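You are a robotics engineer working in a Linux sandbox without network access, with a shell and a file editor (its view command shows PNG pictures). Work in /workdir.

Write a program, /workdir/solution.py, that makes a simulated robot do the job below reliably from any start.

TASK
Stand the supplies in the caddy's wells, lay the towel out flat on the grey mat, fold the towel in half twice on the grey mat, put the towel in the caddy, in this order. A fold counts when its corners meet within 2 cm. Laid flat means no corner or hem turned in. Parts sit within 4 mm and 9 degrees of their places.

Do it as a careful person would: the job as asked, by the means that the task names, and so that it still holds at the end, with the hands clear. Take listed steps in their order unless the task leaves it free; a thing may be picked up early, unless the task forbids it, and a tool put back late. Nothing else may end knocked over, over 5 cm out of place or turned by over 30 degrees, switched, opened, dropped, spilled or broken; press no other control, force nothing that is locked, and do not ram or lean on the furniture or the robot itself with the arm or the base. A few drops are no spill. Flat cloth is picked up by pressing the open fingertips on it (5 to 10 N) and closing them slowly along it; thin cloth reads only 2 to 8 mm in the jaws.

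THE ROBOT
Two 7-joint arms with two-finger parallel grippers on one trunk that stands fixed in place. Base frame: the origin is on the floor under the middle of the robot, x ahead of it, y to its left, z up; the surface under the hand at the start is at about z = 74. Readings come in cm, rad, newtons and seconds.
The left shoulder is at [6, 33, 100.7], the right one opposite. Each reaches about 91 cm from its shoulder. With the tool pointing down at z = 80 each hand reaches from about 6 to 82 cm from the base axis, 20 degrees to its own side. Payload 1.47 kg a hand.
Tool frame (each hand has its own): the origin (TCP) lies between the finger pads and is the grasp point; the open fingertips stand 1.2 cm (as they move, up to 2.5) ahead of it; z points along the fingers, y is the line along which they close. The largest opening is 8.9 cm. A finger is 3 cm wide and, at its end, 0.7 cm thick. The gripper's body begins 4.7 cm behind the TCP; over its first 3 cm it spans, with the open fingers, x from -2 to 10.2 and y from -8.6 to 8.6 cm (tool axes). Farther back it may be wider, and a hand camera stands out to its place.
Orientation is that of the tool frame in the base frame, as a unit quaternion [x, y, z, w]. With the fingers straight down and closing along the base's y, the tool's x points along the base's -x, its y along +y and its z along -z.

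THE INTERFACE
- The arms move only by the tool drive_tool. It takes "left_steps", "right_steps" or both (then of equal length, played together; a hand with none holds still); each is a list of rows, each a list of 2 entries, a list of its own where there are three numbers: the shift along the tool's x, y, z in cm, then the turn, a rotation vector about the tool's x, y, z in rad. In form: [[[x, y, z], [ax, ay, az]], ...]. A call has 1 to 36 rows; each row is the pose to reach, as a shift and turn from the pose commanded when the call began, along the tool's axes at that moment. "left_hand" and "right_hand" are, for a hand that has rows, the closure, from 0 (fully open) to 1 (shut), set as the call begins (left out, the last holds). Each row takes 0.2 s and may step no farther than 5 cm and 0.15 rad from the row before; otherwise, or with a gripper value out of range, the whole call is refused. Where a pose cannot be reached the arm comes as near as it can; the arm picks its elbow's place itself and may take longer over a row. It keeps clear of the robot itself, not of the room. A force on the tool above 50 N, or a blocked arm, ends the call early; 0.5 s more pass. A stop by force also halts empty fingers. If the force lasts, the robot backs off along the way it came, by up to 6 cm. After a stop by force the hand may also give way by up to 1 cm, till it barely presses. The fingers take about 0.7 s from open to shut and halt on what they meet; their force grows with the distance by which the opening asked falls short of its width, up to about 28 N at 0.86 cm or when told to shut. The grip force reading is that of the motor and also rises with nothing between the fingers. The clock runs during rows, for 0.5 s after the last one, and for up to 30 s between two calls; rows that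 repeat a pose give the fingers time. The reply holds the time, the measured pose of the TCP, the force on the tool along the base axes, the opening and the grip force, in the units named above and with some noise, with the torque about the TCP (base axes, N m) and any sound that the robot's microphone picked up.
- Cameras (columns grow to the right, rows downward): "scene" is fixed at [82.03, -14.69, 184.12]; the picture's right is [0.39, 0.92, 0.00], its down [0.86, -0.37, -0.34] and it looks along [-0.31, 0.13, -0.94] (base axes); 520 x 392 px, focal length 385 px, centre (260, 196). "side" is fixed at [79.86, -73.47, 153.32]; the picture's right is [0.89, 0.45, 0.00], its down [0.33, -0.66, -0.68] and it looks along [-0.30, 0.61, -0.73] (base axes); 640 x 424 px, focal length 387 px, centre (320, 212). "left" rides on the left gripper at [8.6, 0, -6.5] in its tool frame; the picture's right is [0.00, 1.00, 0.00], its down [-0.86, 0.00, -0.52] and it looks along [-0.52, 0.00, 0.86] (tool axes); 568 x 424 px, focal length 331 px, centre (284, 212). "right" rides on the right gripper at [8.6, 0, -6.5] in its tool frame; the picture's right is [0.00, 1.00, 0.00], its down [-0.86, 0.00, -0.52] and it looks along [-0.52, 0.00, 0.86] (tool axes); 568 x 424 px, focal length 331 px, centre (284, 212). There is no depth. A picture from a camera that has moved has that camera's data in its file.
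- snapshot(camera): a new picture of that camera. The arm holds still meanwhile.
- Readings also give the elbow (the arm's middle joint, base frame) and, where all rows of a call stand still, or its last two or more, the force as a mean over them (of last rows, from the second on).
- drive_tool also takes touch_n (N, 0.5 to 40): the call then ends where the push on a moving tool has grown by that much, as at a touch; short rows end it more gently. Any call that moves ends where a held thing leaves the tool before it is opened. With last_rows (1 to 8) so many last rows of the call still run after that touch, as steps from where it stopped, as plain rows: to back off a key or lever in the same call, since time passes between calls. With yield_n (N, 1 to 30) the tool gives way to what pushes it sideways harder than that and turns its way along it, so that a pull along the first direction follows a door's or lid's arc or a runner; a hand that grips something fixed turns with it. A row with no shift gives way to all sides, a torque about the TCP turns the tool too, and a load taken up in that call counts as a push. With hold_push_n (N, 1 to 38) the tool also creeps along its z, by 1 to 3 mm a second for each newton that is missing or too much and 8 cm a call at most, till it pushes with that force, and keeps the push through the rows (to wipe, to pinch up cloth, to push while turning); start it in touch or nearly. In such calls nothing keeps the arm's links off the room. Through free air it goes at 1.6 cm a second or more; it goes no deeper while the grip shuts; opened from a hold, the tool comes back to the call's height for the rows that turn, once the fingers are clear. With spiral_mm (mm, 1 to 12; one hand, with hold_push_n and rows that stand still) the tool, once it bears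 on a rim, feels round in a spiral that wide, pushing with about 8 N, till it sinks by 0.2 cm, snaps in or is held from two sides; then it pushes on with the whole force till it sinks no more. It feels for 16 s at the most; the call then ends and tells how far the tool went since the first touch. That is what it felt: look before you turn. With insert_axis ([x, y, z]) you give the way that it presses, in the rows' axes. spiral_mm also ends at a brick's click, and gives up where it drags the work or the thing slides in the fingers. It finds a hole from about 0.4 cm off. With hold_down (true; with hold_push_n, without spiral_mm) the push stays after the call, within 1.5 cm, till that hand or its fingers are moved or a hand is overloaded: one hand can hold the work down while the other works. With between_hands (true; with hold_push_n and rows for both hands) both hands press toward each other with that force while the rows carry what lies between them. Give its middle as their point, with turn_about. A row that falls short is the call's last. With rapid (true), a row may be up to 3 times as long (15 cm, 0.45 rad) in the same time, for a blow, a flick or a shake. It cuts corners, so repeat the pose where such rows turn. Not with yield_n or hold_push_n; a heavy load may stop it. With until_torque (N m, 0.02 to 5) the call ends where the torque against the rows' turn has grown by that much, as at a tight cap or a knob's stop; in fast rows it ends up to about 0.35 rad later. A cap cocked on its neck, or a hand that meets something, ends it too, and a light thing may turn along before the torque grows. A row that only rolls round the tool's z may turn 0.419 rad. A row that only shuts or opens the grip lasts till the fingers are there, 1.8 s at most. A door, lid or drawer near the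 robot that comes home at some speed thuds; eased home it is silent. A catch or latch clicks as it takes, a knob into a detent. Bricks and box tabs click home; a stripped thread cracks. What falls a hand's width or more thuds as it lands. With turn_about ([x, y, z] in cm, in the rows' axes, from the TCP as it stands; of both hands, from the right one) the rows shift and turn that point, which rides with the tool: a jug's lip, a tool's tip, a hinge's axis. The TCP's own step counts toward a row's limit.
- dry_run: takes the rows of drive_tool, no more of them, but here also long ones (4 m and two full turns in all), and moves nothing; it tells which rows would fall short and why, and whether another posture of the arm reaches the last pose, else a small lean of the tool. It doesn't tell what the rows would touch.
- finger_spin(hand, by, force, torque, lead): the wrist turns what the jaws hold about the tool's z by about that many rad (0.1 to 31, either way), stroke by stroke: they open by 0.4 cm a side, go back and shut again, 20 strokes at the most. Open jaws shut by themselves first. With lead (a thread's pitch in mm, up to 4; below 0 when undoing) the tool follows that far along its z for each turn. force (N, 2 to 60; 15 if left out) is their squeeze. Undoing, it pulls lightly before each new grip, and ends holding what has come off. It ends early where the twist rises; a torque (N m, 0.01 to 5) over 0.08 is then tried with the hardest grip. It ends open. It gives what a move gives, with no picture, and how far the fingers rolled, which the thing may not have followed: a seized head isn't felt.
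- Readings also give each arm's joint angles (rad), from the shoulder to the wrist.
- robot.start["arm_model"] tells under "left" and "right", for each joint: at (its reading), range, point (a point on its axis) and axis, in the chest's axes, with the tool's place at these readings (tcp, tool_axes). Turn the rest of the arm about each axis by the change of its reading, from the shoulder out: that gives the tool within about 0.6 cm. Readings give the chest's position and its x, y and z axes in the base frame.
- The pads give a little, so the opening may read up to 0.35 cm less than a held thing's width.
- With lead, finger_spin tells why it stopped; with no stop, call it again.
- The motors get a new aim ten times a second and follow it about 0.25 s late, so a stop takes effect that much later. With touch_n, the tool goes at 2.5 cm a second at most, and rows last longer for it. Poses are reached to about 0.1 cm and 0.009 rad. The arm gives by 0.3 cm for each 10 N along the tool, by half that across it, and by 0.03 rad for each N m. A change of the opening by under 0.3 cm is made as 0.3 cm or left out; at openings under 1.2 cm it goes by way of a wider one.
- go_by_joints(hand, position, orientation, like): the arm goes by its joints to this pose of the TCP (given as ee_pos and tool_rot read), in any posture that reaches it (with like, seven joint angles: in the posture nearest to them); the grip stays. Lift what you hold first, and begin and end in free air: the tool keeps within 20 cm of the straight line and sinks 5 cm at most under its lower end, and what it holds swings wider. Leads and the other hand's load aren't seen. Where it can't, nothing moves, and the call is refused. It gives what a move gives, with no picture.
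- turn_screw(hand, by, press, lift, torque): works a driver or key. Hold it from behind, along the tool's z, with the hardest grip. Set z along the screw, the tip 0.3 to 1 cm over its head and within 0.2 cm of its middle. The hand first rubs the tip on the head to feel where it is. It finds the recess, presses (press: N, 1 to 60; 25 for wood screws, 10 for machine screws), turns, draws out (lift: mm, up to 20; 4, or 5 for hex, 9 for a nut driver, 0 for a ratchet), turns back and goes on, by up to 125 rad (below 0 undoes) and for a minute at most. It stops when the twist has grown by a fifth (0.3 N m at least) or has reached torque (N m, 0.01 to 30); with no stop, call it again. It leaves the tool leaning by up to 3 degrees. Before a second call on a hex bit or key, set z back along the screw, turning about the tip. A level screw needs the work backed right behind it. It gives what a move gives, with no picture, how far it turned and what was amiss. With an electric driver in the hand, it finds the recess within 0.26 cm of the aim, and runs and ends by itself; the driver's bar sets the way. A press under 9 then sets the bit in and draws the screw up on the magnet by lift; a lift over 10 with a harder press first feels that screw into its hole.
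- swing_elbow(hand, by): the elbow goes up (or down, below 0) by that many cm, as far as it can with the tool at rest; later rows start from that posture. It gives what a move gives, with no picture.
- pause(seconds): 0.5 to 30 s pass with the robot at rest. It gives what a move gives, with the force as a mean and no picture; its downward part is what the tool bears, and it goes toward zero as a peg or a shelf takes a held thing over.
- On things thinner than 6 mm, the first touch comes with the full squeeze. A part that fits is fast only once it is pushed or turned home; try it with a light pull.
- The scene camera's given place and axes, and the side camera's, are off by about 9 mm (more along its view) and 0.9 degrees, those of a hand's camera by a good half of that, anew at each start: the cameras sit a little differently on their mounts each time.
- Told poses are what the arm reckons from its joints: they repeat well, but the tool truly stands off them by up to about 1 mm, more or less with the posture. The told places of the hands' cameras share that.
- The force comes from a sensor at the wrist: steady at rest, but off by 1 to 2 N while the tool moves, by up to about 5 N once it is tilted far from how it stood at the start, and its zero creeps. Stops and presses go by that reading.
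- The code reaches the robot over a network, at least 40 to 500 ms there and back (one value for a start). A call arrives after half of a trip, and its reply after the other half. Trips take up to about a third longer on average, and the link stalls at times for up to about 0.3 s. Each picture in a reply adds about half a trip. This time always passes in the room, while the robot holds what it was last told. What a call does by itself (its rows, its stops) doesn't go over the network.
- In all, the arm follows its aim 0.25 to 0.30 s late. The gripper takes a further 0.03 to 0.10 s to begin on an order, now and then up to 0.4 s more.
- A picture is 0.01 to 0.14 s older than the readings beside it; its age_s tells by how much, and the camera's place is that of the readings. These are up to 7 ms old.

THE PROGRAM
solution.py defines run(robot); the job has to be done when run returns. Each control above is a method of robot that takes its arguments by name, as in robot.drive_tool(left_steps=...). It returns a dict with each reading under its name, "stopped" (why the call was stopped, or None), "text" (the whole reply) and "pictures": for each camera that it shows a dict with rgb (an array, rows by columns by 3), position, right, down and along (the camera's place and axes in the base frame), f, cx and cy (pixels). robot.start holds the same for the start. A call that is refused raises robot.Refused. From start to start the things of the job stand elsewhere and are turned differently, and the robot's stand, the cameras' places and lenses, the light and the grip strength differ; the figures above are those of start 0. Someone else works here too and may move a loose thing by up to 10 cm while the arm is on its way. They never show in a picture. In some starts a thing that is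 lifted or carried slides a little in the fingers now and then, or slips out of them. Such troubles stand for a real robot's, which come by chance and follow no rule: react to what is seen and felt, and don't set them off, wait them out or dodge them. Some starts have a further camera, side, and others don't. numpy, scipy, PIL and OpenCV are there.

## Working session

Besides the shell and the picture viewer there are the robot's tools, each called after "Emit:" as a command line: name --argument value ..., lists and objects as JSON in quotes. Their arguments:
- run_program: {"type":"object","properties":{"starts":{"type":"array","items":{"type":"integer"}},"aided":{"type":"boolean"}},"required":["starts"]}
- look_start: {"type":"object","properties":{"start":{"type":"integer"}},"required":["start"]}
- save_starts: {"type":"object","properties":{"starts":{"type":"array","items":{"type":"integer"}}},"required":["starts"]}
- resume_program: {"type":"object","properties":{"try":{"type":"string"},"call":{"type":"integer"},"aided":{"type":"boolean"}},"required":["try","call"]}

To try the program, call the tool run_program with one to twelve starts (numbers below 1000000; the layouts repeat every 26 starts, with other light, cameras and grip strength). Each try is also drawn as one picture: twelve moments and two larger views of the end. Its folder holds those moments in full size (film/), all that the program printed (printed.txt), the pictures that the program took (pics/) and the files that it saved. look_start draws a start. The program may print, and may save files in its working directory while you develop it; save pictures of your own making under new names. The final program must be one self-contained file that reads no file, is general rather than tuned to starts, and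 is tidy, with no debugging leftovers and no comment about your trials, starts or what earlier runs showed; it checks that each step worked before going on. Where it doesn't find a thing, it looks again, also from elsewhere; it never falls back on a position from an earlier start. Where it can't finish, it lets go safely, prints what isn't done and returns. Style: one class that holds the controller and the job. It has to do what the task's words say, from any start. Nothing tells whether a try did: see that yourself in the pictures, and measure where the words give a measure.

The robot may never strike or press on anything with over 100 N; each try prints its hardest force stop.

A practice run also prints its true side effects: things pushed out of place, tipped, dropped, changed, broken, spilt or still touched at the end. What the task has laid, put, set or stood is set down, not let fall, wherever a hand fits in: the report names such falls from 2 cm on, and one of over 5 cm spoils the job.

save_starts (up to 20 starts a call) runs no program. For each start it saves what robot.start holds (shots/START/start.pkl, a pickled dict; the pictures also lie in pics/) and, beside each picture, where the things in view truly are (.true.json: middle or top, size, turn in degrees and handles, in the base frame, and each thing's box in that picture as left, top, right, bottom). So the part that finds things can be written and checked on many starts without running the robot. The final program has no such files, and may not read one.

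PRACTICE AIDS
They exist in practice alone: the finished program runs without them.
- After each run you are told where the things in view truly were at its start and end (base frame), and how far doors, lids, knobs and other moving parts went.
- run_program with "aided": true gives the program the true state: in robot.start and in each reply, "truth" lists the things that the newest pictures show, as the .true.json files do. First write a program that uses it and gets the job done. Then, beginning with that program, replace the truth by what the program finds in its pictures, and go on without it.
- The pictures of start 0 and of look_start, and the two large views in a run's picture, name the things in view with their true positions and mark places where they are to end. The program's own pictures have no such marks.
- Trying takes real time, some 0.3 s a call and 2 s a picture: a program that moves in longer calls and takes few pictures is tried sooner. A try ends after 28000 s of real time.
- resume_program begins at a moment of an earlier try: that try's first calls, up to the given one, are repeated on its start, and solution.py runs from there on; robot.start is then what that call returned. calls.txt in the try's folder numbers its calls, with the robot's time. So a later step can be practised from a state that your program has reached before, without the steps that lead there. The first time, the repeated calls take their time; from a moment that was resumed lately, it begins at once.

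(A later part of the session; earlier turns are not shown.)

```bash
cd /workdir; cat src/f_fold.py; diff /tmp/solution_037.py solution.py | head -200
```

```text
    # ---------------------------------------------------------------- folding and stowing

    def swing(self, ends, height, low, outwards, layers=1, back=np.zeros(2)):
        """Leads held hems over in an arc to (corner, offset) each; looks at the corners on the way.

        Of a towel that has been drawn back by lifting, the arc's first half is left out.
        """
        starts = {hand: self.pose(hand) + spot(back, 0, 0) for hand in ends}
        legs = ((0.1, 0.55), (0.3, 0.95), (0.5, 1), (0.7, 0.9), (0.7, 0.9))[2 * int(back.any()):]

        def arc(hand, legs):
            goal = np.add(*ends[hand])
            floor = low + 1.2 * norm(self.reach(hand, spot(goal, 2, 0))[4:])
            return [spot(starts[hand][:2] + (goal - starts[hand][:2]) * share, max(height * rise, floor),
                         starts[hand][3]) for share, rise in legs]

        if not self.carry({hand: arc(hand, legs) for hand in ends}, 2.5):
            return False
        for hand, outward in zip(ends, outwards):
            corner = self.spot_corner(hand, ends[hand][0], outward, 3 + 0.15 * norm(back), layers)
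            ends[hand] = ends[hand][0] if corner is None else corner, ends[hand][1]
        if not self.move({hand: arc(hand, ((0.9, 0.55), (1, 0), (1, 0))) for hand in ends}, 2.5):
            return False
        self.release(*ends)
        return True

    def fold_once(self, flat):
        """Both hands lay the near hem on the far one.

        The top layer goes a little to the left, as the outer one takes the longer way in the next fold.
        A far hem that is out of reach is first drawn nearer, by lifting the near one.
        """
        if not self.take_edge(flat.corners[:2], inset=0.8, opening=3.0):
            return False
        along = unit(flat.corners[2] - flat.corners[3])
        ahead, ends, back = across(along) * self.side, {}, np.zeros(2)
        beyond = flat.local[3, 0] - max(self.farthest(83.5, flat.local[3, 1]), -5.5)
        if beyond > 1.5:
            back = -beyond * ahead
            self.move({hand: [self.pose(hand) + UP * (3 + 1.2 * beyond)] for hand in HANDS}, 2.5)
        for hand, corner in ((self.other, flat.corners[3]), (self.main, flat.corners[2])):
            bite, tab = self.bites[hand], 0.45 if hand == "left" else 0.9
            ends[hand] = corner + back, (bite @ along - 0.85 * self.side) * along - (bite @ ahead + tab) * ahead
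        return self.swing(ends, 7, 2, (unit(ahead - along), unit(ahead + along)), back=back)

    def far_side(self, shape):
        """A folded shape's far corners, right and left, and its directions to the left and ahead."""
        near, far = shape.corners[:2][::-self.side], shape.corners[2:][::self.side]
        left = unit(near[1] - near[0] + far[1] - far[0])
        return *far, left, -across(left)

    def fold_again(self, strip):
        """One hand lays the strip's right end on its left end."""
        first, last, left, ahead = self.far_side(strip)
        self.use(self.main)
        if not self.take_corner(self.main, first, left, -ahead, inset=0.8, opening=3.2, tilt=0.15, aside=6, layers=2):
            return False
        bite = self.bites[self.main]
        offset = (bite @ ahead) * ahead - (bite @ left + 0.9) * left
        return self.swing({self.main: (last, offset)}, 10, 2.5, [unit(ahead + left)], 2)

    def folded(self, shape, length, width, short=2.3):
        """Looks at the towel where that shape lay; gives its new shape if it has that size, else None."""
        shape = self.measure(self.survey(shape.corners.mean(0), 22 + 0.6 * length))
        excess = shape.sides - [length, width, length, width]
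        return shape if -short < excess.min() and excess.max() < 2 and shape.bows.max() < 1.7 else None

    def fold(self, flat):
        """Folds the towel in half twice; gives the stack's shape, or None."""
        strip = self.fold_once(flat) and self.folded(flat, 40.2, 15.6, 1.3)
        return strip and self.fold_again(strip) and self.folded(strip, 20.3, 16)

    def clear_stack(self, stack):
        """Slides the stack from the caddy, by a fingertip on its crease, until open fingers fit at its corners."""
        for _ in range(3):
            right, corner, left, ahead = self.far_side(stack)
            if self.is_free(spot(corner - 2 * (left + ahead), 0, angle(left + ahead)), WIDE + 1):
                return stack
            hand, xy = self.main, right + 3 * left - 8 * ahead
            pose = self.reach(hand, spot(xy, 0.5, self.bearing(hand, xy) + np.pi))
            self.use(hand)
            if self.hover(hand, pose + UP * 5, 0):
                self.go(hand, pose + UP * 3, pose, step=1, touch_n=3)
                row = np.r_[-left, 0] @ self.axes(hand)
                self.drive({hand: [[(row * run).tolist(), [0, 0, 0]] for run in (0, 1, 2, 3, 3)]}, hold_push_n=3)
                self.rise(hand, 8)
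            before, stack = stack, self.folded(stack, 20.3, 16)
            if not stack or (stack.sides - before.sides).max() > 0.8:
                break
        return None

    def leeway(self):
        """By how much the demands on a neat stack are eased after many stacks, or with few rounds left."""
        return 0.4 * max(self.stacks - 3, 0) + 0.2 * max(10 - self.rounds, 0)

    def corners_meet(self, pic, inward):
        """Whether the top corner, the tip of the largest smooth patch, lies close to the outermost one."""
        smooth = ((self.likeness(pic, "crease") < 3.5) & (self.likeness(pic, "blue") > 0.5)).astype(np.uint8)
        smooth = cv2.morphologyEx(cv2.medianBlur(smooth, 3), cv2.MORPH_OPEN, np.ones((7, 7), np.uint8))
        top, whole = self.ground(pic, self.border(smooth), 2.4), self.outline(pic).points
        self.misfit = norm(top[np.argmin(top @ inward)] - whole[np.argmin(whole @ inward)])
        return self.misfit < 1.75 + self.leeway()

    def take_stack(self, hand, corner, inward):
        """Gathers all four corners, if they meet: the fingertips stand on the mat beside them, and shut."""
        yaw, side = self.easy(hand, corner, angle(inward)), across(inward)
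        for width in (8.2, 7.4, 6.6, 5.8):
            if not self.hover(hand, spot(corner + 2.5 * inward, 7, yaw), WIDE):
                break
            pic = self.picture(hand)
            seen = self.outline(pic, 1.0)
            near = seen.points[seen.real & (norm(seen.points - corner) < 9)]
            if len(near) < 20 or not self.corners_meet(pic, inward):
                break
            near = near[np.argsort(near @ inward)]
            low, high = np.minimum.accumulate(near @ side), np.maximum.accumulate(near @ side)
            k = np.searchsorted(high - low, width) - 1
            corner = near[0]
            middle = inward * (near[k] @ inward - 1.5) + side * (low[k] + high[k]) / 2
            grip = self.reach(hand, spot(middle, 0, yaw), -inward)
            grip[2] = abs(attitude(yaw, grip[4:])[2, :2]) @ [1.5, 5] - 1.25
            self.go(hand, grip + UP * 4, grip + UP * 1.5, grip + UP * 0.3, touch_n=5)
            self.hold([hand], 3, hold_push_n=4)
            if self.pose(hand)[2] > grip[2] + 0.55:
                continue
            for opening in (7.5, 6, 4, 0):
                self.hold([hand], 2, opening, hold_push_n=4)
            self.go(hand, grip + UP * 4, spot(grip[:2] + 4 * inward, 7, yaw), step=2)
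            if self.has_cloth(hand) and not self.shows_loose_layer(hand):
                return True
            self.go(hand, grip + UP * 3, step=2)
            self.release(hand, opening=self.opening(hand) + 2.5)
        return False

    def shows_loose_layer(self, hand):
        """Whether cloth shows just ahead of the shut fingertips."""
        pic, ahead = self.picture(hand), box((2.2, 3), np.linspace(-0.6, 0.6, 7), (TIP,))
        rays = self.tcp(hand) + ahead @ self.axes(hand).T - pic.position
        return np.nan_to_num(self.sample(pic, "blue", rays[:, :2] / -rays[:, 2:])).mean() > 0.2

    def stow(self, stack):
        """Hangs the stack from its corners, turns it a quarter and draws it down into the bin.

        A grip that has grown much thinner while lifting has lost a layer.
        """
        self.look_at_caddy()
        stack = self.clear_stack(stack)
        if not stack:
            return False
        _, corner, left, ahead = self.far_side(stack)
        hand, inward = "left" if norm(corner - SHOULDER["left"][:2]) < 69 else "right", -unit(left + ahead)
        self.use(hand)
        if not self.take_stack(hand, corner, inward):
            return False
        yaw, thickness = self.pose(hand)[3], self.opening(hand)
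        turned = yaw + wrap(angle(self.caddy.turn[:, 0]) - angle(ahead) - np.pi / 2)

        def over_bin(run, height):
            return spot(self.in_caddy(8.3 - 0.79 * run, BIN_Y - 6 + 0.61 * run), height, turned)

        up = spot(corner + 20 * inward, 22, yaw), spot(corner + 24 * inward, 30, yaw)
        if not self.carry({hand: [*up, over_bin(20, 31)]}, 3, settle=4) or self.opening(hand) < 0.7 * thickness:
            return False
        pic = self.picture(hand)
        pic.hidden |= cv2.dilate((self.likeness(pic, "blue") > 0.3).astype(np.uint8), np.ones((9, 9), np.uint8)) > 0
        self.follow_caddy([pic])
        down = over_bin(20, 28), over_bin(20, 24), over_bin(14, 18), over_bin(3, 3.5), over_bin(0, 1)
        if not self.carry({hand: down}, 2):
            return False
        for opening in (2.5, 3.7):
            self.hold([hand], 2, opening)
        self.release(hand, opening=4.8)
        return self.lies_in_bin(self.look_at_caddy())

    def lies_in_bin(self, pic):
        """Whether the stack lies neatly in the bin; a corner that has strayed notches its outline."""
        seen = self.outline(pic, 2, 8.5)
        local = np.float32((seen.points - self.in_caddy(0, BIN_Y)[:2]) @ self.caddy.turn[:2, :2])
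        hull, corner = cv2.convexHull(local), local[norm(local - [10, -8]) < 7]
        notch = max((cv2.pointPolygonTest(hull, point, True) for point in corner.tolist()), default=0)
        return notch < 0.95 + self.leeway() and 200 < seen.area < 400 and (abs(local) < [13.5, 11.5]).all()

    # ---------------------------------------------------------------- the job

    def stow_towel(self):
        """Spreads, folds and stows the towel; begins anew when one of these goes wrong."""
        self.find_mat()
        xy = self.in_caddy(28, -5)
        while True:
            self.done = 1
            flat = self.spread(xy)
            self.done = 2
            stack = self.fold(flat)
            if stack:
                self.done, self.stacks = 3, self.stacks + 1
                if self.stow(stack):
                    return
            self.drop_towel()
            xy = self.on_mat(*self.bed)

    def run(self):
        try:
            self.prepare()
            self.stand_supplies()
            self.stow_towel()
            if self.misfit > 2:
                print(f"Not done: the fold's corners showed {self.misfit:.1f} cm apart.")
            for name in self.empty_wells():
                print(f"Not done: the {name} no longer shows in its well.")
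        except (RuntimeError, self.robot.Refused) as trouble:
            print(f"Not done: {', '.join(STEPS[self.done:])} ({trouble}).")
            self.let_go()
        for hand in HANDS:
            self.park(hand)


def run(robot):
    Job(robot).run()
153c153,154
<         self.misfit = 0.0
---
>         self.stacks = 0
>         self.misfit = self.veer = 0.0
320c321,324
<         """A picture, balanced on its bright neutral pixels, with its camera's pose."""
---
>         """A picture, balanced on its bright neutral pixels, with its camera's pose.
> 
>         Where overexposure has clipped the blue of a blue thing, it is restored.
>         """
321a326,327
>         red, green, blue = cv2.split(rgb)
>         rgb[..., 2] = np.where((blue > 0.96) & (green < 0.93) & (red < 0.7), np.maximum(blue, 2 * green - red), blue)
575c581
<         last, doubts = self.places.pop(name, self.well(name)), []
---
>         last = self.places.pop(name, self.well(name))
577,587c583,598
<         for xy in sorted([last.place, *spots], key=lambda xy: norm(xy - last.place)):
<             self.use(self.nearer(xy))
<             guess = self.rest_fit(SUPPLIES[name], [self.look(self.nearer(xy), xy, 46, lean=0.3)], xy, 30, last)
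<             if guess.score > 0.3 and all(norm(guess.place - seen.place) > 4 for seen in doubts):
<                 doubts.append(self.examine(name, guess, last))
<                 if doubts[-1].score > 0.6:
<                     break
<         found = max(doubts, key=lambda found: found.score, default=None)
<         if found is None or found.score < 0.35:
<             raise RuntimeError(f"the {name} was not found")
<         self.places[name] = found
---
>         for twist in (0, 1.3):
>             doubts = []
>             for xy in sorted([last.place, *spots], key=lambda xy: norm(xy - last.place)):
>                 self.use(self.nearer(xy))
>                 pic = self.look(self.nearer(xy), xy, 46, twist, 0.3)
>                 guess = self.rest_fit(SUPPLIES[name], [pic], xy, 30, last)
>                 if guess.score > 0.3 and all(norm(guess.place - seen.place) > 4 for seen in doubts):
>                     doubts.append(self.examine(name, guess, last))
>                     doubts[-1].score += 0.2 * self.is_seated(name, doubts[-1])
>                     if doubts[-1].score > 0.6:
>                         break
>             found = max(doubts, key=lambda found: found.score, default=None)
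>             if found is not None and found.score > 0.35:
>                 self.places[name] = found
>                 return
>         raise RuntimeError(f"the {name} was not found")
760c771
<         return self.shows_seated(name, pic, 0.45)
---
>         return self.shows_seated(name, pic, 0.33)
762c773
<     def look_at_caddy(self):
---
>     def look_at_caddy(self, hand=None, distance=38):
765c776
<         hand = self.nearer(xy)
---
>         hand = hand or self.nearer(xy)
768c779
<         pic = self.look(hand, xy, 38, np.clip(twist, -2, 2))
---
>         pic = self.look(hand, xy, distance, np.clip(twist, -2, 2))
772,773c783,790
<     def empty_wells(self, pic):
<         return [name for name in SUPPLIES if not self.shows_seated(name, pic, 0.25)]
---
>     def empty_wells(self):
>         """The supplies that don't show in their wells, not even in a second, closer look."""
>         missing = list(SUPPLIES)
>         for view in ((None, 38), ("left", 32)):
>             if missing:
>                 pic = self.look_at_caddy(*view)
>                 missing = [name for name in missing if not self.shows_seated(name, pic, 0.2)]
>         return missing
794c811
<         for name in self.empty_wells(self.look_at_caddy()):
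---
>         for name in self.empty_wells():
812c829,830
<         self.mat = self.search(MAT, 0.15, self.in_caddy(0, -40), 30) or self.search(MAT, 0.25)
---
>         beside = self.in_caddy(0, -40), 30
>         self.mat = self.search(MAT, 0.15, *beside) or self.search(MAT, 0.07, *beside) or self.search(MAT, 0.25)
1039c1057,1058
<         main, pose, first, along = self.main, self.pose(self.main), self.line.first, self.line.along
---
>         main, pose, first = self.main, self.pose(self.main), self.line.first
>         along = unit(self.line.along + self.veer * self.line.out)
1052c1071,1074
<         """Takes the towel by two opposite corners: whatever hangs lowest from a hand is a corner."""
---
>         """Takes the towel by two opposite corners: whatever hangs lowest from a hand is a corner.
> 
>         If that corner lands where it can't be taken, the next line veers to another place.
>         """
1061a1084
>             self.veer = 0.0 if held or self.veer else self.random.uniform(0.2, 0.35)
1276,1277c1299,1300
<         """By how much the demands on a neat stack are eased as the rounds run out."""
<         return 0.1 * max(ROUNDS - self.rounds - 10, 0)
---
>         """By how much the demands on a neat stack are eased after many stacks, or with few rounds left."""
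>         return 0.4 * max(self.stacks - 3, 0) + 0.2 * max(10 - self.rounds, 0)
1377,1379c1400,1403
<             self.done += bool(stack)
<             if stack and self.stow(stack):
<                 return
---
>             if stack:
>                 self.done, self.stacks = 3, self.stacks + 1
>                 if self.stow(stack):
>                     return
1390c1414
<             for name in self.empty_wells(self.look_at_caddy()):
---
>             for name in self.empty_wells():
```

```bash
cd /workdir; cp solution.py /tmp/solution_038.py; rm -rf /tmp/src_038; cp -r src /tmp/src_038
```

```text
(no output)
```

Emit:
run_program --starts '[219,220,224,225,226,227,228,229,230,231,232,233]'

```text
start 219: the program ran to its end; ended at 1237 s after 605 calls; force stops 0; side effects: none; picture: runs/040_start219/film.png
truly, at the start (base frame, cm): receiver battery middle [28.7, 32.4, 76.8], turned -151.0 degrees; shaft oiler middle [43.9, 32.5, 78.1], turned -6.0 degrees; spares case middle [51.1, 34.5, 76.3], turned 65.0 degrees; grease pot middle [57.3, 28.2, 76.3], turned 110.0 degrees; cell tester middle [73.2, 22.6, 77.2], turned -67.0 degrees; towel middle [64.8, 9.7, 76.3], its own corners [[63.2, 17.3, 74.3], [57.4, 7.7, 74.4], [63.5, -4.5, 74.4], [69.1, 20.0, 76.6]], 23% lying open; grey mat top [49.0, -24.2, 74.0], turned 90.0 degrees; caddy top [39.5, 10.4, 74.4], turned 90.0 degrees; pond caddy middle [39.5, 13.8, 75.5], turned -90.0 degrees; knurled nut middle [33.5, 51.0, 74.9], turned -90.0 degrees; scrap tray middle [50.5, 51.0, 75.5], turned -90.0 degrees
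truly, at the end (base frame, cm): receiver battery middle [29.5, 24.3, 77.2], turned -90.0 degrees; shaft oiler middle [34.5, 24.3, 78.5], turned -6.0 degrees; spares case middle [39.6, 24.4, 76.7], turned 90.0 degrees; grease pot middle [44.6, 24.3, 76.7], turned 110.0 degrees; cell tester middle [49.6, 24.3, 77.6], turned -90.0 degrees; towel middle [40.1, 11.4, 76.3], its own corners [[46.9, 3.9, 74.7], [47.1, 3.0, 75.2], [48.5, 3.0, 74.9], [47.5, 3.1, 76.3]], 23% lying open; grey mat top [49.0, -24.2, 74.0], turned 90.0 degrees; caddy top [39.6, 10.4, 74.4], turned 90.0 degrees; chipped propeller middle [33.5, 58.0, 75.3], turned -90.0 degrees; knurled nut middle [33.5, 51.0, 74.9], turned -90.0 degrees; knurled nut middle [33.5, 65.0, 74.9], turned -90.0 degrees; spinner nut middle [33.5, 71.0, 75.2], turned -90.0 degrees; teal t-shirt middle [47.7, -58.2, 76.5], its own corners (two of the hem, then the upper outer ends) [[42.5, -68.5, 74.2], [40.8, -51.2, 74.7], [46.5, -54.1, 74.1], [47.2, -62.8, 74.1]], the middle of its top edge [49.0, -51.2, 75.0], 22% lying open

start 220: the program ran to its end; ended at 691 s after 316 calls; force stops 1, the hardest at 50 N; side effects: none; picture: runs/040_start220/film.png
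truly, at the start (base frame, cm): receiver battery middle [54.7, 12.4, 76.8], turned -6.0 degrees; shaft oiler middle [36.2, 14.7, 78.1], turned 37.0 degrees; spares case middle [72.3, 15.0, 76.3], turned 146.0 degrees; grease pot middle [63.5, 8.3, 76.3], turned -80.0 degrees; cell tester middle [43.0, 14.6, 77.2], turned 0.0 degrees; towel middle [67.4, -13.1, 76.3], its own corners [[68.9, -5.1, 74.6], [60.6, -12.6, 74.4], [61.5, -25.7, 74.4], [73.1, -4.9, 76.4]], 24% lying open; grey mat top [49.0, -44.2, 74.0], turned 90.0 degrees; caddy top [39.5, -9.6, 74.4], turned 90.0 degrees; scrap tray middle [50.5, 31.0, 75.5], turned -90.0 degrees; knurled nut middle [33.5, 31.0, 74.9], turned -90.0 degrees; chipped propeller middle [33.5, 38.0, 75.3], turned -90.0 degrees; pond caddy middle [39.5, -6.2, 75.5], turned -90.0 degrees; knurled nut middle [33.5, 45.0, 74.9], turned -90.0 degrees
truly, at the end (base frame, cm): receiver battery middle [29.7, 4.5, 77.2], turned -91.0 degrees; shaft oiler middle [34.6, 4.3, 78.5], turned 67.0 degrees; spares case middle [39.7, 4.2, 76.7], turned 89.0 degrees; grease pot middle [44.5, 4.2, 76.7], turned -50.0 degrees; cell tester middle [49.7, 4.1, 77.6], turned -91.0 degrees; towel middle [40.9, -9.2, 76.3], its own corners [[49.1, -18.2, 76.2], [48.5, -17.9, 76.8], [48.8, -17.2, 75.2], [48.8, -17.5, 75.8]], 23% lying open; grey mat top [49.0, -44.2, 74.0], turned 90.0 degrees; caddy top [39.4, -9.6, 74.4], turned 89.0 degrees; knurled nut middle [33.5, 45.0, 74.9], turned -90.0 degrees; chipped propeller middle [33.5, 38.0, 75.3], turned -90.0 degrees

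start 224: the program ran to its end; ended at 1324 s after 605 calls; force stops 0; side effects: none; picture: runs/040_start224/film.png
truly, at the start (base frame, cm): receiver battery middle [61.1, 38.0, 76.8], turned -164.0 degrees; shaft oiler middle [37.3, 37.2, 78.1], turned 83.0 degrees; spares case middle [74.5, 36.8, 76.3], turned -176.0 degrees; grease pot middle [45.3, 37.2, 76.3], turned -165.0 degrees; cell tester middle [67.3, 39.5, 77.2], turned -113.0 degrees; towel middle [72.9, 17.7, 76.3], its own corners [[73.6, 25.5, 74.3], [65.6, 17.8, 74.4], [66.9, 4.5, 74.5], [78.7, 26.2, 76.2]], 23% lying open; grey mat top [54.0, -19.2, 74.0], turned 90.0 degrees; caddy top [44.5, 15.4, 74.4], turned 90.0 degrees; knurled nut middle [38.5, 56.0, 74.9], turned -90.0 degrees; scrap tray middle [55.5, 56.0, 75.5], turned -90.0 degrees; chipped propeller middle [38.5, 63.0, 75.3], turned -90.0 degrees; pond caddy middle [44.5, 18.8, 75.5], turned -90.0 degrees; knurled nut middle [38.5, 70.0, 74.9], turned -90.0 degrees
truly, at the end (base frame, cm): receiver battery middle [34.7, 29.3, 77.2], turned 180.0 degrees; shaft oiler middle [39.7, 29.3, 78.5], turned 81.0 degrees; spares case middle [44.7, 29.3, 76.7], turned 90.0 degrees; grease pot middle [49.7, 29.2, 76.7], turned 134.0 degrees; cell tester middle [54.7, 29.1, 77.6], turned -90.0 degrees; towel middle [45.3, 16.0, 76.5], its own corners [[54.1, 8.3, 75.7], [54.0, 8.6, 76.4], [53.2, 8.1, 74.7], [53.4, 7.8, 75.3]], 21% lying open; grey mat top [54.0, -19.2, 74.0], turned 90.0 degrees; caddy top [44.6, 15.3, 74.4], turned 90.0 degrees; knurled nut middle [38.5, 56.0, 74.9], turned -90.0 degrees; chipped propeller middle [38.5, 63.0, 75.3], turned -90.0 degrees; knurled nut middle [38.5, 70.0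, 74.9], turned -90.0 degrees

start 225: the program ran to its end; ended at 1542 s after 600 calls; force stops 0; side effects: none; picture: runs/040_start225/film.png
truly, at the start (base frame, cm): receiver battery middle [34.8, 77.3, 76.8], turned -58.0 degrees; shaft oiler middle [25.4, 77.6, 78.1], turned 58.0 degrees; spares case middle [27.4, 84.1, 76.3], turned -122.0 degrees; grease pot middle [44.6, 78.5, 76.3], turned 81.0 degrees; cell tester middle [76.6, 65.1, 77.2], turned -142.0 degrees; towel middle [71.1, 51.2, 76.3], its own corners [[68.9, 59.3, 74.3], [64.1, 48.9, 74.4], [70.7, 37.2, 74.4], [74.1, 61.2, 76.2]], 23% lying open; grey mat top [49.0, 20.8, 74.0], turned 90.0 degrees; caddy top [39.5, 55.4, 74.4], turned 90.0 degrees; teal t-shirt middle [47.6, -13.2, 76.6], its own corners (two of the hem, then the upper outer ends) [[42.5, -23.5, 74.2], [40.8, -6.2, 74.7], [46.5, -9.1, 74.1], [47.2, -17.8, 74.1]], the middle of its top edge [48.9, -6.3, 75.1], 22% lying open; knurled nut middle [33.5, 96.0, 74.9], turned -90.0 degrees
truly, at the end (base frame, cm): receiver battery middle [29.8, 69.2, 77.2], turned -1.0 degrees; shaft oiler middle [34.8, 69.1, 78.5], turned -4.0 degrees; spares case middle [39.8, 69.1, 76.7], turned -91.0 degrees; grease pot middle [44.7, 69.0, 76.7], turned 50.0 degrees; cell tester middle [49.8, 68.9, 77.6], turned -91.0 degrees; towel middle [40.5, 55.1, 76.1], its own corners [[48.4, 47.1, 75.6], [48.5, 47.0, 74.9], [48.4, 47.3, 77.2], [48.0, 48.0, 76.1]], 24% lying open; grey mat top [49.0, 20.8, 74.0], turned 90.0 degrees; caddy top [39.6, 55.1, 74.4], turned 89.0 degrees; folded teal t-shirt middle [45.0, -39.7, 77.1], turned -89.0 degrees; pond caddy middle [39.6, 58.5, 75.5], turned -91.0 degrees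; folded teal t-shirt middle [46.0, -39.3, 75.0], turned -91.0 degrees

start 226: the program ran to its end; ended at 889 s after 414 calls; force stops 0; side effects: none; picture: runs/040_start226/film.png
truly, at the start (base frame, cm): receiver battery middle [76.7, 22.8, 76.8], turned 131.0 degrees; shaft oiler middle [38.3, 33.9, 78.1], turned 13.0 degrees; spares case middle [57.2, 27.0, 76.3], turned 111.0 degrees; grease pot middle [46.0, 34.4, 76.3], turned -112.0 degrees; cell tester middle [27.6, 33.0, 77.2], turned 56.0 degrees; towel middle [68.8, 5.6, 76.4], its own corners [[72.5, 12.3, 74.3], [62.2, 8.1, 74.4], [59.5, -4.7, 74.5], [76.6, 11.9, 76.6]], 23% lying open; grey mat top [49.0, -24.2, 74.0], turned 90.0 degrees; caddy top [39.5, 10.4, 74.4], turned 90.0 degrees; pond caddy middle [39.5, 13.8, 75.5], turned -90.0 degrees; knurled nut middle [33.5, 51.0, 74.9], turned -90.0 degrees; scrap tray middle [50.5, 51.0, 75.5], turned -90.0 degrees
truly, at the end (base frame, cm): receiver battery middle [30.0, 24.4, 77.2], turned -92.0 degrees; shaft oiler middle [34.9, 24.2, 78.5], turned 11.0 degrees; spares case middle [40.0, 24.0, 76.7], turned 88.0 degrees; grease pot middle [45.0, 23.8, 76.7], turned -114.0 degrees; cell tester middle [50.0, 23.6, 77.6], turned 88.0 degrees; towel middle [38.5, 11.7, 76.5], its own corners [[48.3, 2.3, 76.4], [49.7, 3.5, 74.7], [48.8, 3.1, 74.7], [43.0, 14.3, 74.6]], 23% lying open; grey mat top [49.0, -24.2, 74.0], turned 90.0 degrees; caddy top [39.4, 10.1, 74.4], turned 88.0 degrees; chipped propeller middle [33.5, 58.0, 75.3], turned -90.0 degrees; knurled nut middle [33.5, 51.0, 74.9], turned -90.0 degrees; knurled nut middle [33.5, 65.0, 74.9], turned -90.0 degrees; spinner nut middle [33.5, 71.0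, 75.2], turned -90.0 degrees; teal t-shirt middle [47.6, -58.2, 76.6], its own corners (two of the hem, then the upper outer ends) [[42.4, -68.5, 74.2], [40.8, -51.2, 74.7], [46.5, -54.2, 74.1], [47.2, -62.8, 74.1]], the middle of its top edge [48.9, -51.3, 75.1], 22% lying open

start 227: the program ran to its end; ended at 1217 s after 601 calls; force stops 0; side effects: none; picture: runs/040_start227/film.png
truly, at the start (base frame, cm): receiver battery middle [59.4, 35.5, 76.8], turned -166.0 degrees; shaft oiler middle [41.0, 34.2, 78.1], turned 165.0 degrees; spares case middle [75.3, 26.6, 76.3], turned -15.0 degrees; grease pot middle [51.6, 32.5, 76.3], turned -21.0 degrees; cell tester middle [56.1, 16.9, 77.2], turned -120.0 degrees; towel middle [69.9, 5.2, 76.3], its own corners [[73.2, 12.3, 74.3], [62.9, 7.2, 74.4], [60.9, -5.5, 74.6], [77.8, 11.7, 75.7]], 23% lying open; grey mat top [49.0, -24.2, 74.0], turned 90.0 degrees; caddy top [39.5, 10.4, 74.4], turned 90.0 degrees; pond caddy middle [39.5, 13.8, 75.5], turned -90.0 degrees; knurled nut middle [33.5, 51.0, 74.9], turned -90.0 degrees; scrap tray middle [50.5, 51.0, 75.5], turned -90.0 degrees; chipped propeller middle [33.5, 58.0, 75.3], turned -90.0 degrees
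truly, at the end (base frame, cm): receiver battery middle [29.7, 24.3, 77.2], turned 180.0 degrees; shaft oiler middle [34.7, 24.3, 78.5], turned 168.0 degrees; spares case middle [39.7, 24.3, 76.7], turned -90.0 degrees; grease pot middle [44.7, 24.3, 76.7], turned -50.0 degrees; cell tester middle [49.7, 24.2, 77.6], turned 90.0 degrees; towel middle [40.7, 10.4, 76.0], its own corners [[48.8, 3.1, 76.9], [49.4, 4.1, 75.8], [49.2, 3.2, 75.0], [48.6, 3.0, 74.7]], 23% lying open; grey mat top [49.0, -24.2, 74.0], turned 90.0 degrees; caddy top [39.6, 10.4, 74.4], turned 90.0 degrees; chipped propeller middle [33.5, 58.0, 75.3], turned -90.0 degrees; knurled nut middle [33.5, 51.0, 74.9], turned -90.0 degrees; knurled nut middle [33.5, 65.0, 74.9], turned -90.0 degrees; spinner nut middle [33.5, 71.0, 75.2], turned -90.0 degrees; teal t-shirt middle [47.6, -58.2, 76.6], its own corners (two of the hem, then the upper outer ends) [[42.4, -68.5, 74.2], [40.8, -51.2, 74.7], [46.5, -54.2, 74.1], [47.2, -62.8, 74.1]], the middle of its top edge [48.9, -51.2, 75.1], 22% lying open

start 228: the program ran to its end; ended at 865 s after 401 calls; force stops 0; side effects: none; picture: runs/040_start228/film.png
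truly, at the start (base frame, cm): receiver battery middle [62.4, 5.2, 76.8], turned 92.0 degrees; shaft oiler middle [29.1, 2.7, 78.1], turned -62.0 degrees; spares case middle [55.0, 3.0, 76.3], turned -164.0 degrees; grease pot middle [39.8, 5.1, 76.3], turned 91.0 degrees; cell tester middle [46.9, 2.3, 77.2], turned 133.0 degrees; towel middle [68.8, -21.1, 76.4], its own corners [[70.8, -13.6, 74.3], [61.6, -20.3, 74.5], [61.8, -33.4, 74.6], [75.1, -13.4, 76.4]], 22% lying open; grey mat top [49.0, -54.2, 74.0], turned 90.0 degrees; caddy top [39.5, -19.6, 74.4], turned 90.0 degrees; scrap tray middle [50.5, 21.0, 75.5], turned -90.0 degrees; knurled nut middle [33.5, 21.0, 74.9], turned -90.0 degrees; pond caddy middle [39.5, -16.2, 75.5], turned -90.0 degrees; chipped propeller middle [33.5, 28.0, 75.3], turned -90.0 degrees
truly, at the end (base frame, cm): receiver battery middle [29.4, -5.3, 77.2], turned 178.0 degrees; shaft oiler middle [34.4, -5.3, 78.5], turned -123.0 degrees; spares case middle [39.4, -5.6, 76.7], turned -92.0 degrees; grease pot middle [44.4, -5.8, 76.7], turned 60.0 degrees; cell tester middle [49.4, -5.9, 77.6], turned -92.0 degrees; towel middle [39.9, -19.1, 76.1], its own corners [[47.8, -27.0, 76.6], [48.6, -26.7, 75.7], [48.3, -26.4, 75.2], [47.9, -26.6, 74.7]], 23% lying open; grey mat top [49.0, -54.2, 74.0], turned 90.0 degrees; caddy top [39.0, -19.5, 74.4], turned 88.0 degrees; propeller nozzle middle [36.5, 54.0, 75.8], turned -90.0 degrees; knurled nut middle [33.5, 35.0, 74.9], turned -90.0 degrees

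start 229: the program ran to its end; ended at 560 s after 254 calls; force stops 0; side effects: none; picture: runs/040_start229/film.png
truly, at the start (base frame, cm): receiver battery middle [74.3, 32.2, 76.8], turned 81.0 degrees; shaft oiler middle [48.4, 36.5, 78.1], turned 107.0 degrees; spares case middle [42.4, 32.0, 76.3], turned -58.0 degrees; grease pot middle [29.6, 33.0, 76.3], turned -97.0 degrees; cell tester middle [62.1, 25.0, 77.2], turned -50.0 degrees; towel middle [68.2, 12.1, 76.4], its own corners [[71.6, 19.0, 74.4], [61.2, 14.2, 74.4], [59.5, 0.9, 74.4], [75.7, 18.4, 76.5]], 23% lying open; grey mat top [49.0, -24.2, 74.0], turned 90.0 degrees; caddy top [39.5, 10.4, 74.4], turned 90.0 degrees; pond caddy middle [39.5, 13.8, 75.5], turned -90.0 degrees; knurled nut middle [33.5, 51.0, 74.9], turned -90.0 degrees
truly, at the end (base frame, cm): receiver battery middle [29.7, 24.3, 77.2], turned 90.0 degrees; shaft oiler middle [34.7, 24.3, 78.5], turned 107.0 degrees; spares case middle [39.6, 24.4, 76.7], turned -91.0 degrees; grease pot middle [44.7, 24.3, 76.7], turned -154.0 degrees; cell tester middle [49.6, 24.3, 77.6], turned -90.0 degrees; towel middle [40.3, 10.3, 76.3], its own corners [[48.5, 2.3, 75.6], [48.5, 2.1, 76.6], [48.9, 3.2, 74.7], [48.0, 2.3, 75.1]], 22% lying open; grey mat top [49.0, -24.2, 74.0], turned 90.0 degrees; caddy top [39.6, 10.4, 74.4], turned 90.0 degrees; chipped propeller middle [33.5, 58.0, 75.3], turned -90.0 degrees; knurled nut middle [33.5, 51.0, 74.9], turned -90.0 degrees; knurled nut middle [33.5, 65.0, 74.9], turned -90.0 degrees; spinner nut middle [33.5, 71.0, 75.2], turned -90.0 degrees; teal t-shirt middle [47.6, -58.2, 76.6], its own corners (two of the hem, then the upper outer ends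) [[42.5, -68.5, 74.2], [40.8, -51.2, 74.7], [46.5, -54.1, 74.1], [47.2, -62.8, 74.1]], the middle of its top edge [48.9, -51.3, 75.1], 22% lying open

start 230: the program ran to its end; ended at 1062 s after 531 calls; force stops 0; side effects: none; picture: runs/040_start230/film.png
truly, at the start (base frame, cm): receiver battery middle [33.6, 33.2, 76.8], turned 32.0 degrees; shaft oiler middle [69.3, 35.7, 78.1], turned -105.0 degrees; spares case middle [49.3, 33.9, 76.3], turned 65.0 degrees; grease pot middle [58.5, 32.1, 76.3], turned 2.0 degrees; cell tester middle [58.8, 40.4, 77.2], turned -43.0 degrees; towel middle [63.5, 6.7, 76.3], its own corners [[64.8, 13.8, 74.3], [56.3, 6.9, 74.4], [57.4, -6.1, 74.7], [69.3, 15.5, 76.4]], 23% lying open; grey mat top [49.0, -24.2, 74.0], turned 90.0 degrees; caddy top [39.5, 10.4, 74.4], turned 90.0 degrees; pond caddy middle [39.5, 13.8, 75.5], turned -90.0 degrees; scrap tray middle [50.5, 51.0, 75.5], turned -90.0 degrees; knurled nut middle [33.5, 51.0, 74.9], turned -90.0 degrees; chipped propeller middle [33.5, 58.0, 75.3], turned -90.0 degrees; knurled nut middle [33.5, 65.0, 74.9], turned -90.0 degrees
truly, at the end (base frame, cm): receiver battery middle [29.7, 24.4, 77.2], turned 89.0 degrees; shaft oiler middle [34.7, 24.4, 78.5], turned -106.0 degrees; spares case middle [39.7, 24.2, 76.7], turned 89.0 degrees; grease pot middle [44.7, 24.2, 76.7], turned 2.0 degrees; cell tester middle [49.7, 24.1, 77.6], turned -91.0 degrees; towel middle [40.8, 10.8, 76.3], its own corners [[48.8, 2.4, 76.8], [49.6, 3.0, 75.5], [48.8, 3.2, 75.4], [47.7, 3.3, 74.7]], 23% lying open; grey mat top [49.0, -24.2, 74.0], turned 90.0 degrees; caddy top [39.5, 10.4, 74.4], turned 89.0 degrees; chipped propeller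 middle [33.5, 58.0, 75.3], turned -90.0 degrees; knurled nut middle [33.5, 51.0, 74.9], turned -90.0 degrees; knurled nut middle [33.5, 65.0, 74.9], turned -90.0 degrees; spinner nut middle [33.5, 71.0, 75.2], turned -90.0 degrees; teal t-shirt middle [47.6, -58.3, 76.6], its own corners (two of the hem, then the upper outer ends) [[42.4, -68.5, 74.2], [40.8, -51.2, 74.7], [46.5, -54.2, 74.1], [47.2, -62.8, 74.1]], the middle of its top edge [48.9, -51.3, 75.1], 22% lying open

start 231: the program ran to its end; ended at 627 s after 285 calls; force stops 0; side effects: none; picture: runs/040_start231/film.png
truly, at the start (base frame, cm): receiver battery middle [59.0, 27.3, 76.8], turned 50.0 degrees; shaft oiler middle [32.4, 28.6, 78.1], turned -119.0 degrees; spares case middle [64.8, 36.2, 76.3], turned 104.0 degrees; grease pot middle [71.7, 21.0, 76.3], turned -38.0 degrees; cell tester middle [49.4, 31.0, 77.2], turned 136.0 degrees; towel middle [70.1, 3.5, 76.3], its own corners [[71.5, 11.1, 74.3], [63.5, 4.0, 74.3], [64.6, -9.9, 74.6], [76.4, 11.8, 76.8]], 23% lying open; grey mat top [54.0, -29.2, 74.0], turned 90.0 degrees; caddy top [44.5, 5.4, 74.4], turned 90.0 degrees; pond caddy middle [44.5, 8.8, 75.5], turned -90.0 degrees; knurled nut middle [38.5, 46.0, 74.9], turned -90.0 degrees; scrap tray middle [55.5, 46.0, 75.5], turned -90.0 degrees; chipped propeller middle [38.5, 53.0, 75.3], turned -90.0 degrees
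truly, at the end (base frame, cm): receiver battery middle [35.0, 19.5, 77.2], turned 90.0 degrees; shaft oiler middle [40.0, 19.4, 78.5], turned -179.0 degrees; spares case middle [45.0, 19.3, 76.7], turned 89.0 degrees; grease pot middle [50.0, 19.3, 76.7], turned -38.0 degrees; cell tester middle [55.0, 19.1, 77.6], turned 89.0 degrees; towel middle [45.3, 5.8, 76.5], its own corners [[54.5, -1.7, 75.7], [53.4, -2.3, 76.8], [53.8, -1.7, 74.9], [54.3, -1.1, 75.0]], 22% lying open; grey mat top [54.0, -29.2, 74.0], turned 90.0 degrees; caddy top [44.8, 5.4, 74.4], turned 89.0 degrees; chipped propeller middle [38.5, 53.0, 75.3], turned -90.0 degrees; knurled nut middle [38.5, 60.0, 74.9], turned -90.0 degrees; spinner nut middle [38.5, 66.0, 75.2], turned -90.0 degrees; knurled nut middle [38.5, 46.0, 74.9], turned -90.0 degrees

start 232: the program ran to its end; ended at 1617 s after 757 calls; force stops 0; side effects: none; picture: runs/040_start232/film.png
truly, at the start (base frame, cm): receiver battery middle [42.6, 68.4, 76.8], turned 73.0 degrees; shaft oiler middle [68.6, 69.6, 78.1], turned 29.0 degrees; spares case middle [51.7, 69.2, 76.3], turned -165.0 degrees; grease pot middle [32.8, 69.9, 76.3], turned -82.0 degrees; cell tester middle [64.8, 60.4, 77.2], turned -27.0 degrees; towel middle [71.5, 43.2, 76.4], its own corners [[75.4, 49.6, 74.5], [64.8, 45.9, 74.4], [62.1, 32.8, 74.4], [79.5, 48.7, 76.0]], 23% lying open; grey mat top [54.0, 10.8, 74.0], turned 90.0 degrees; caddy top [44.5, 45.4, 74.4], turned 90.0 degrees; knurled nut middle [38.5, 86.0, 74.9], turned -90.0 degrees; chipped propeller middle [38.5, 93.0, 75.3], turned -90.0 degrees; teal t-shirt middle [52.6, -23.3, 76.6], its own corners (two of the hem, then the upper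 outer ends) [[47.4, -33.5, 74.2], [45.8, -16.2, 74.7], [51.5, -19.2, 74.1], [52.2, -27.8, 74.1]], the middle of its top edge [53.9, -16.3, 75.1], 22% lying open; pond caddy middle [44.5, 48.8, 75.5], turned -90.0 degrees; knurled nut middle [38.5, 100.0, 74.9], turned -90.0 degrees
truly, at the end (base frame, cm): receiver battery middle [34.9, 59.5, 77.2], turned 90.0 degrees; shaft oiler middle [39.9, 59.4, 78.5], turned -2.0 degrees; spares case middle [44.9, 59.3, 76.7], turned -90.0 degrees; grease pot middle [49.9, 59.3, 76.7], turned -99.0 degrees; cell tester middle [54.9, 59.2, 77.6], turned 90.0 degrees; towel middle [45.6, 45.9, 76.2], its own corners [[53.3, 38.4, 74.7], [53.6, 38.4, 75.2], [54.5, 38.0, 75.6], [53.6, 38.2, 76.4]], 23% lying open; grey mat top [54.0, 10.8, 74.0], turned 90.0 degrees; caddy top [44.7, 45.4, 74.4], turned 90.0 degrees; pond caddy middle [44.7, 48.8, 75.5], turned -90.0 degrees

start 233: the program ran to its end; ended at 3269 s after 1615 calls; force stops 0; side effects: none; picture: runs/040_start233/film.png
truly, at the start (base frame, cm): receiver battery middle [48.6, 0.6, 76.8], turned 14.0 degrees; shaft oiler middle [37.5, 3.7, 78.1], turned -2.0 degrees; spares case middle [66.7, -1.1, 76.3], turned 2.0 degrees; grease pot middle [79.6, -7.2, 76.3], turned -75.0 degrees; cell tester middle [33.1, -1.5, 77.2], turned -175.0 degrees; towel middle [73.2, -25.7, 76.4], its own corners [[74.4, -18.1, 74.3], [66.1, -25.5, 74.4], [66.8, -38.0, 74.5], [79.1, -17.0, 76.7]], 23% lying open; grey mat top [54.0, -59.2, 74.0], turned 90.0 degrees; caddy top [44.5, -24.6, 74.4], turned 90.0 degrees; propeller nozzle middle [41.5, 49.0, 75.8], turned -90.0 degrees; spinner nut middle [38.5, 36.0, 75.2], turned -90.0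 degrees; knurled nut middle [38.5, 30.0, 74.9], turned -90.0 degrees; chipped propeller middle [38.5, 23.0, 75.3], turned -90.0 degrees; pond caddy middle [44.5, -21.2, 75.5], turned -90.0 degrees
truly, at the end (base frame, cm): receiver battery middle [34.4, -10.0, 77.2], turned 1.0 degrees; shaft oiler middle [39.4, -9.9, 78.5], turned -2.0 degrees; spares case middle [44.5, -10.0, 76.7], turned 89.0 degrees; grease pot middle [49.4, -10.1, 76.7], turned -135.0 degrees; cell tester middle [54.5, -10.2, 77.6], turned -91.0 degrees; towel middle [45.6, -23.5, 76.1], its own corners [[53.4, -31.4, 77.3], [54.6, -30.9, 76.5], [53.8, -31.6, 76.1], [54.4, -30.3, 75.0]], 24% lying open; grey mat top [54.0, -59.2, 74.0], turned 90.0 degrees; caddy top [44.2, -23.9, 74.4], turned 89.0 degrees; propeller nozzle middle [41.5, 49.0, 75.8], turned -90.0 degrees; spinner nut middle [38.5, 36.0, 75.2], turned -90.0 degrees
```

```bash
cd /workdir; for s in 219 220 224 225 226 227 228 229 230 231 232 233; do echo "== $s: $(cat runs/040_start$s/printed.txt | head -5)"; ls runs/040_start$s/pics/*.png | wc -l; done; grep -n -i "force\|stop" runs/040_start220/calls.txt | cut -c1-250 | head; tail -45 runs/040_start226/calls.txt | cut -c1-160; cat sh3.py; nproc
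```

```text
== 219: 
126
== 220: 
76
== 224: 
119
== 225: 
125
== 226: 
94
== 227: 
122
== 228: 
95
== 229: 
68
== 230: 
110
== 231: 
70
== 232: 
156
== 233: 
288
370 805.4 s drive_tool
371 807.3 s drive_tool
372 808.6 s drive_tool
373 809.9 s drive_tool
374 811.1 s drive_tool
375 812.6 s drive_tool
376 815.9 s drive_tool
377 816.0 s snapshot
378 818.1 s drive_tool
379 819.4 s drive_tool
380 821.1 s drive_tool
381 824.0 s drive_tool
382 824.1 s snapshot
383 825.2 s drive_tool
384 827.4 s go_by_joints
385 833.3 s drive_tool
386 833.4 s snapshot
387 834.5 s drive_tool
388 836.5 s go_by_joints
389 839.1 s go_by_joints
390 841.2 s drive_tool
391 841.3 s snapshot
392 845.3 s drive_tool
393 846.6 s drive_tool
394 848.1 s drive_tool
395 849.5 s drive_tool
396 851.0 s drive_tool
397 853.4 s drive_tool
398 855.1 s drive_tool
399 855.2 s snapshot
400 861.6 s drive_tool
401 861.7 s snapshot
402 867.1 s drive_tool
403 868.6 s drive_tool
404 869.9 s drive_tool
405 871.1 s drive_tool
406 872.8 s drive_tool
407 874.5 s drive_tool
408 877.3 s go_by_joints
409 882.4 s drive_tool
410 882.5 s snapshot
411 884.4 s drive_tool
412 884.5 s snapshot
413 886.0 s drive_tool
414 888.9 s go_by_joints
import sys,os,re
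from tools import *
# usage: sh3.py RUN_start first last scale cols [minheight]
d='runs/'+sys.argv[1]; a,b=int(sys.argv[2]),int(sys.argv[3]); sc=float(sys.argv[4]); cols=int(sys.argv[5]); minh=float(sys.argv[6]) if len(sys.argv)>6 else 0
T=[l.split()[1] for l in open(d+'/calls.txt') if 'snapshot' in l]
F=[f for f in sorted(glob.glob(d+'/pics/*.png'),key=lambda f:int(os.path.basename(f).split('_')[0])) if not os.path.basename(f).startswith('000')]
print(len(T),len(F),[os.path.basename(f) for f in F[:5]])
ims=[];lab=[]
for k,f in enumerate(F):
    if a<=k<=b and json.load(open(f[:-3]+'json'))['position'][2]-74>=minh:
        ims.append(cv2.imread(f)[...,::-1]); lab.append(f'{k} {f.split("_")[-1][0]} {float(T[k]):.0f}' if len(T)==len(F) else str(k))
ims=[cv2.resize(i,None,fx=sc,fy=sc,interpolation=cv2.INTER_AREA) for i in ims]
sheet(ims,cols,'v/a.png',1,lab)
2
```

View /workdir/runs/040_start226/film.png

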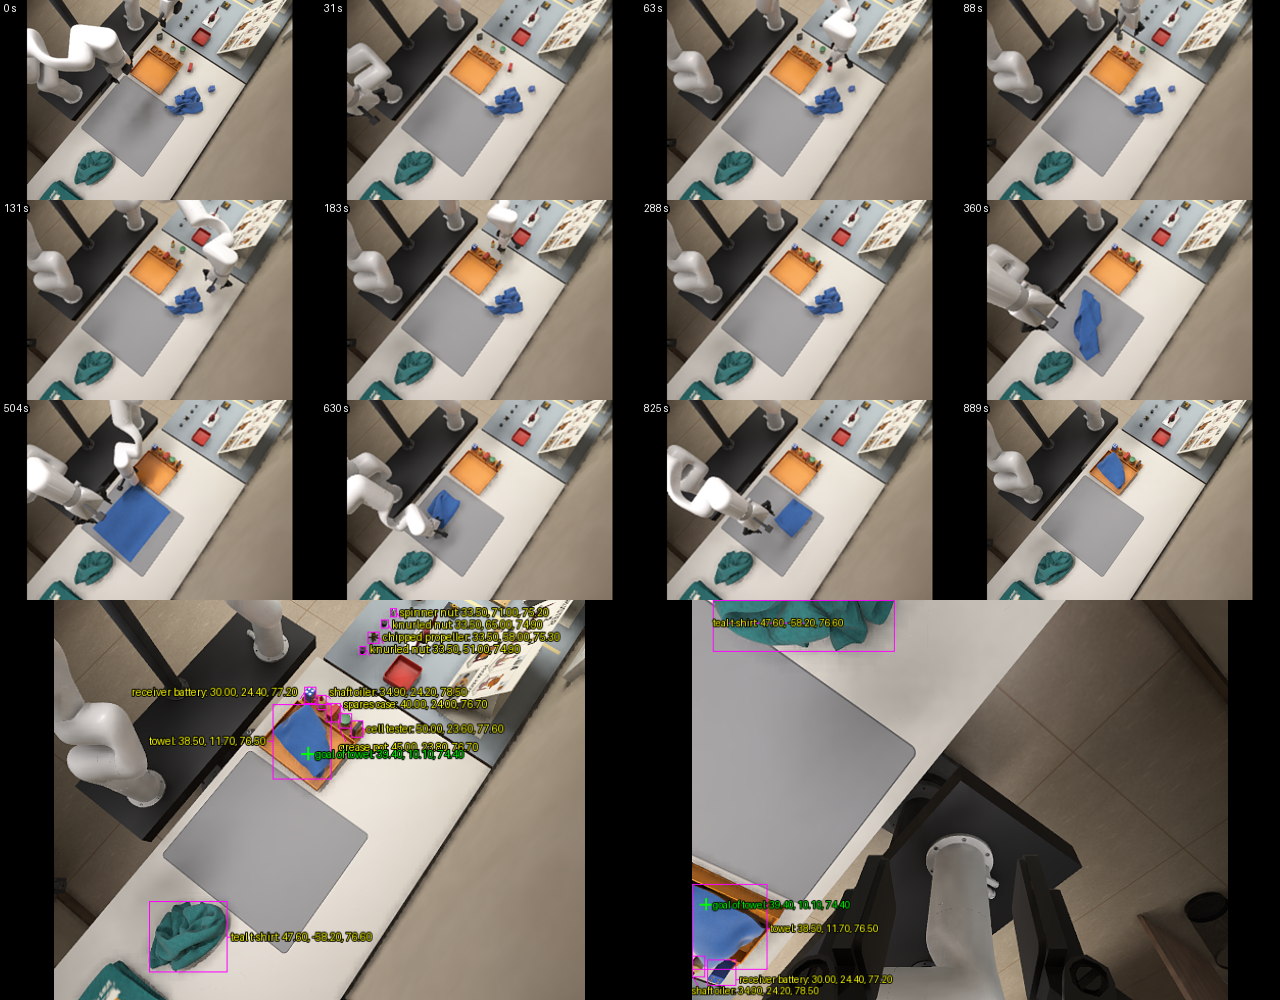

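```bash
cd /workdir; python3 sh3.py 040_start226 81 95 0.75 3; ls runs/040_start226; ls runs/040_start226/pics | tail -8; cat runs/040_start226/pics/$(ls runs/040_start226/pics | grep json | tail -1); cat tools.py | head -80; ls dev
```

```text
90 90 ['003_left.png', '006_left.png', '008_left.png', '013_right.png', '016_right.png']
calls.txt
film
film.png
pics
printed.txt
solution.py
446_right.json
446_right.png
448_right.json
448_right.png
458_left.json
458_left.png
460_left.json
460_left.png
{"position": [39.03, -0.97, 108.61], "right": [-0.9993, 0.036, -0.0025], "down": [0.0297, 0.8569, 0.5147], "along": [0.0207, 0.5143, -0.8574], "f": 330.6, "cx": 284.0, "cy": 212.0, "age_s": 0.075}import pickle, json, glob, numpy as np, cv2
def load(i): return pickle.load(open(f'/workdir/shots/{i}/start.pkl','rb'))
def truth(i):
    d={}
    for f in sorted(glob.glob(f'/workdir/shots/{i}/pics/*.true.json')):
        for t in json.load(open(f))['things']: d[t['name']]=t
    return d
def sheet(ims,cols,name,scale=1,labels=None):
    h=max(i.shape[0] for i in ims); w=max(i.shape[1] for i in ims)
    rows=(len(ims)+cols-1)//cols
    out=np.zeros((rows*h,cols*w,3),np.uint8)
    for k,i in enumerate(ims):
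        if i.ndim==2: i=np.dstack([i]*3)
        i=np.ascontiguousarray(i.astype(np.uint8))
        if labels is not None: cv2.putText(i,str(labels[k]),(4,18),0,0.6,(255,255,0),2)
        out[k//cols*h:k//cols*h+i.shape[0],k%cols*w:k%cols*w+i.shape[1]]=i
    if scale!=1: out=cv2.resize(out,None,fx=scale,fy=scale,interpolation=cv2.INTER_AREA if scale<1 else cv2.INTER_CUBIC)
    cv2.imwrite(name,out[...,::-1])
def proj(pic,X):
    d=np.asarray(X,float)-pic['position']; z=d@pic['along']
    return np.stack([pic['cx']+pic['f']*(d@pic['right'])/z,pic['cy']+pic['f']*(d@pic['down'])/z],-1)
def snaps(run):
    S=[pickle.load(open(f,'rb')) for f in sorted(glob.glob(f'/workdir/runs/{run}/snap*.pkl'))]
    for p in S:
        if p['pic']['rgb'].ndim<3: p['pic']['rgb']=cv2.imdecode(p['pic']['rgb'],1)
    return S
def marked(p):
    im=p['pic']['rgb'].copy()
    t=p['truth'].get('towel') if p.get('truth') else None
    if t:
        for k,u in enumerate(proj(p['pic'],t['own_corners'])):
            u=tuple(int(np.clip(x,-999,999)) for x in u); cv2.circle(im,u,4,(255,0,0),1); cv2.putText(im,str(k),(u[0]+5,u[1]-5),0,.6,(255,255,0),2)
    cv2.putText(im,str(p.get('tag','')),(5,im.shape[0]-8),0,.7,(255,255,0),2)
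    return im
base0.py
base1.py
base2.py
base3.py
base4.py
base5.py
cal.py
cal2.py
cal3.py
events.py
faces.py
ftip.py
ftip2.py
hooks.py
mkres.py
mock.py
off.py
pinch_stats.py
queue.txt
res_bin.py
res_f2.py
res_sl.py
run_cycle.py
run_far.py
run_fold.py
run_job.py
run_list.py
run_log.py
run_reach.py
run_reach2.py
run_spread.py
run_stack.py
run_sup.py
stats.py
sup0.py
sup_stats.py
t1.py
t10.py
t11.py
t12.py
t13.py
t14.py
t15.py
t16.py
t17.py
t18.py
t19.py
t2.py
t20.py
t21.py
t22.py
t23.py
t24.py
t25.py
t26.py
t27.py
t28.py
t29.py
t3.py
t30.py
t31.py
t32.py
t33.py
t4.py
t5.py
t6.py
t7.py
t8.py
t9.py
tell.py
tune.py
```

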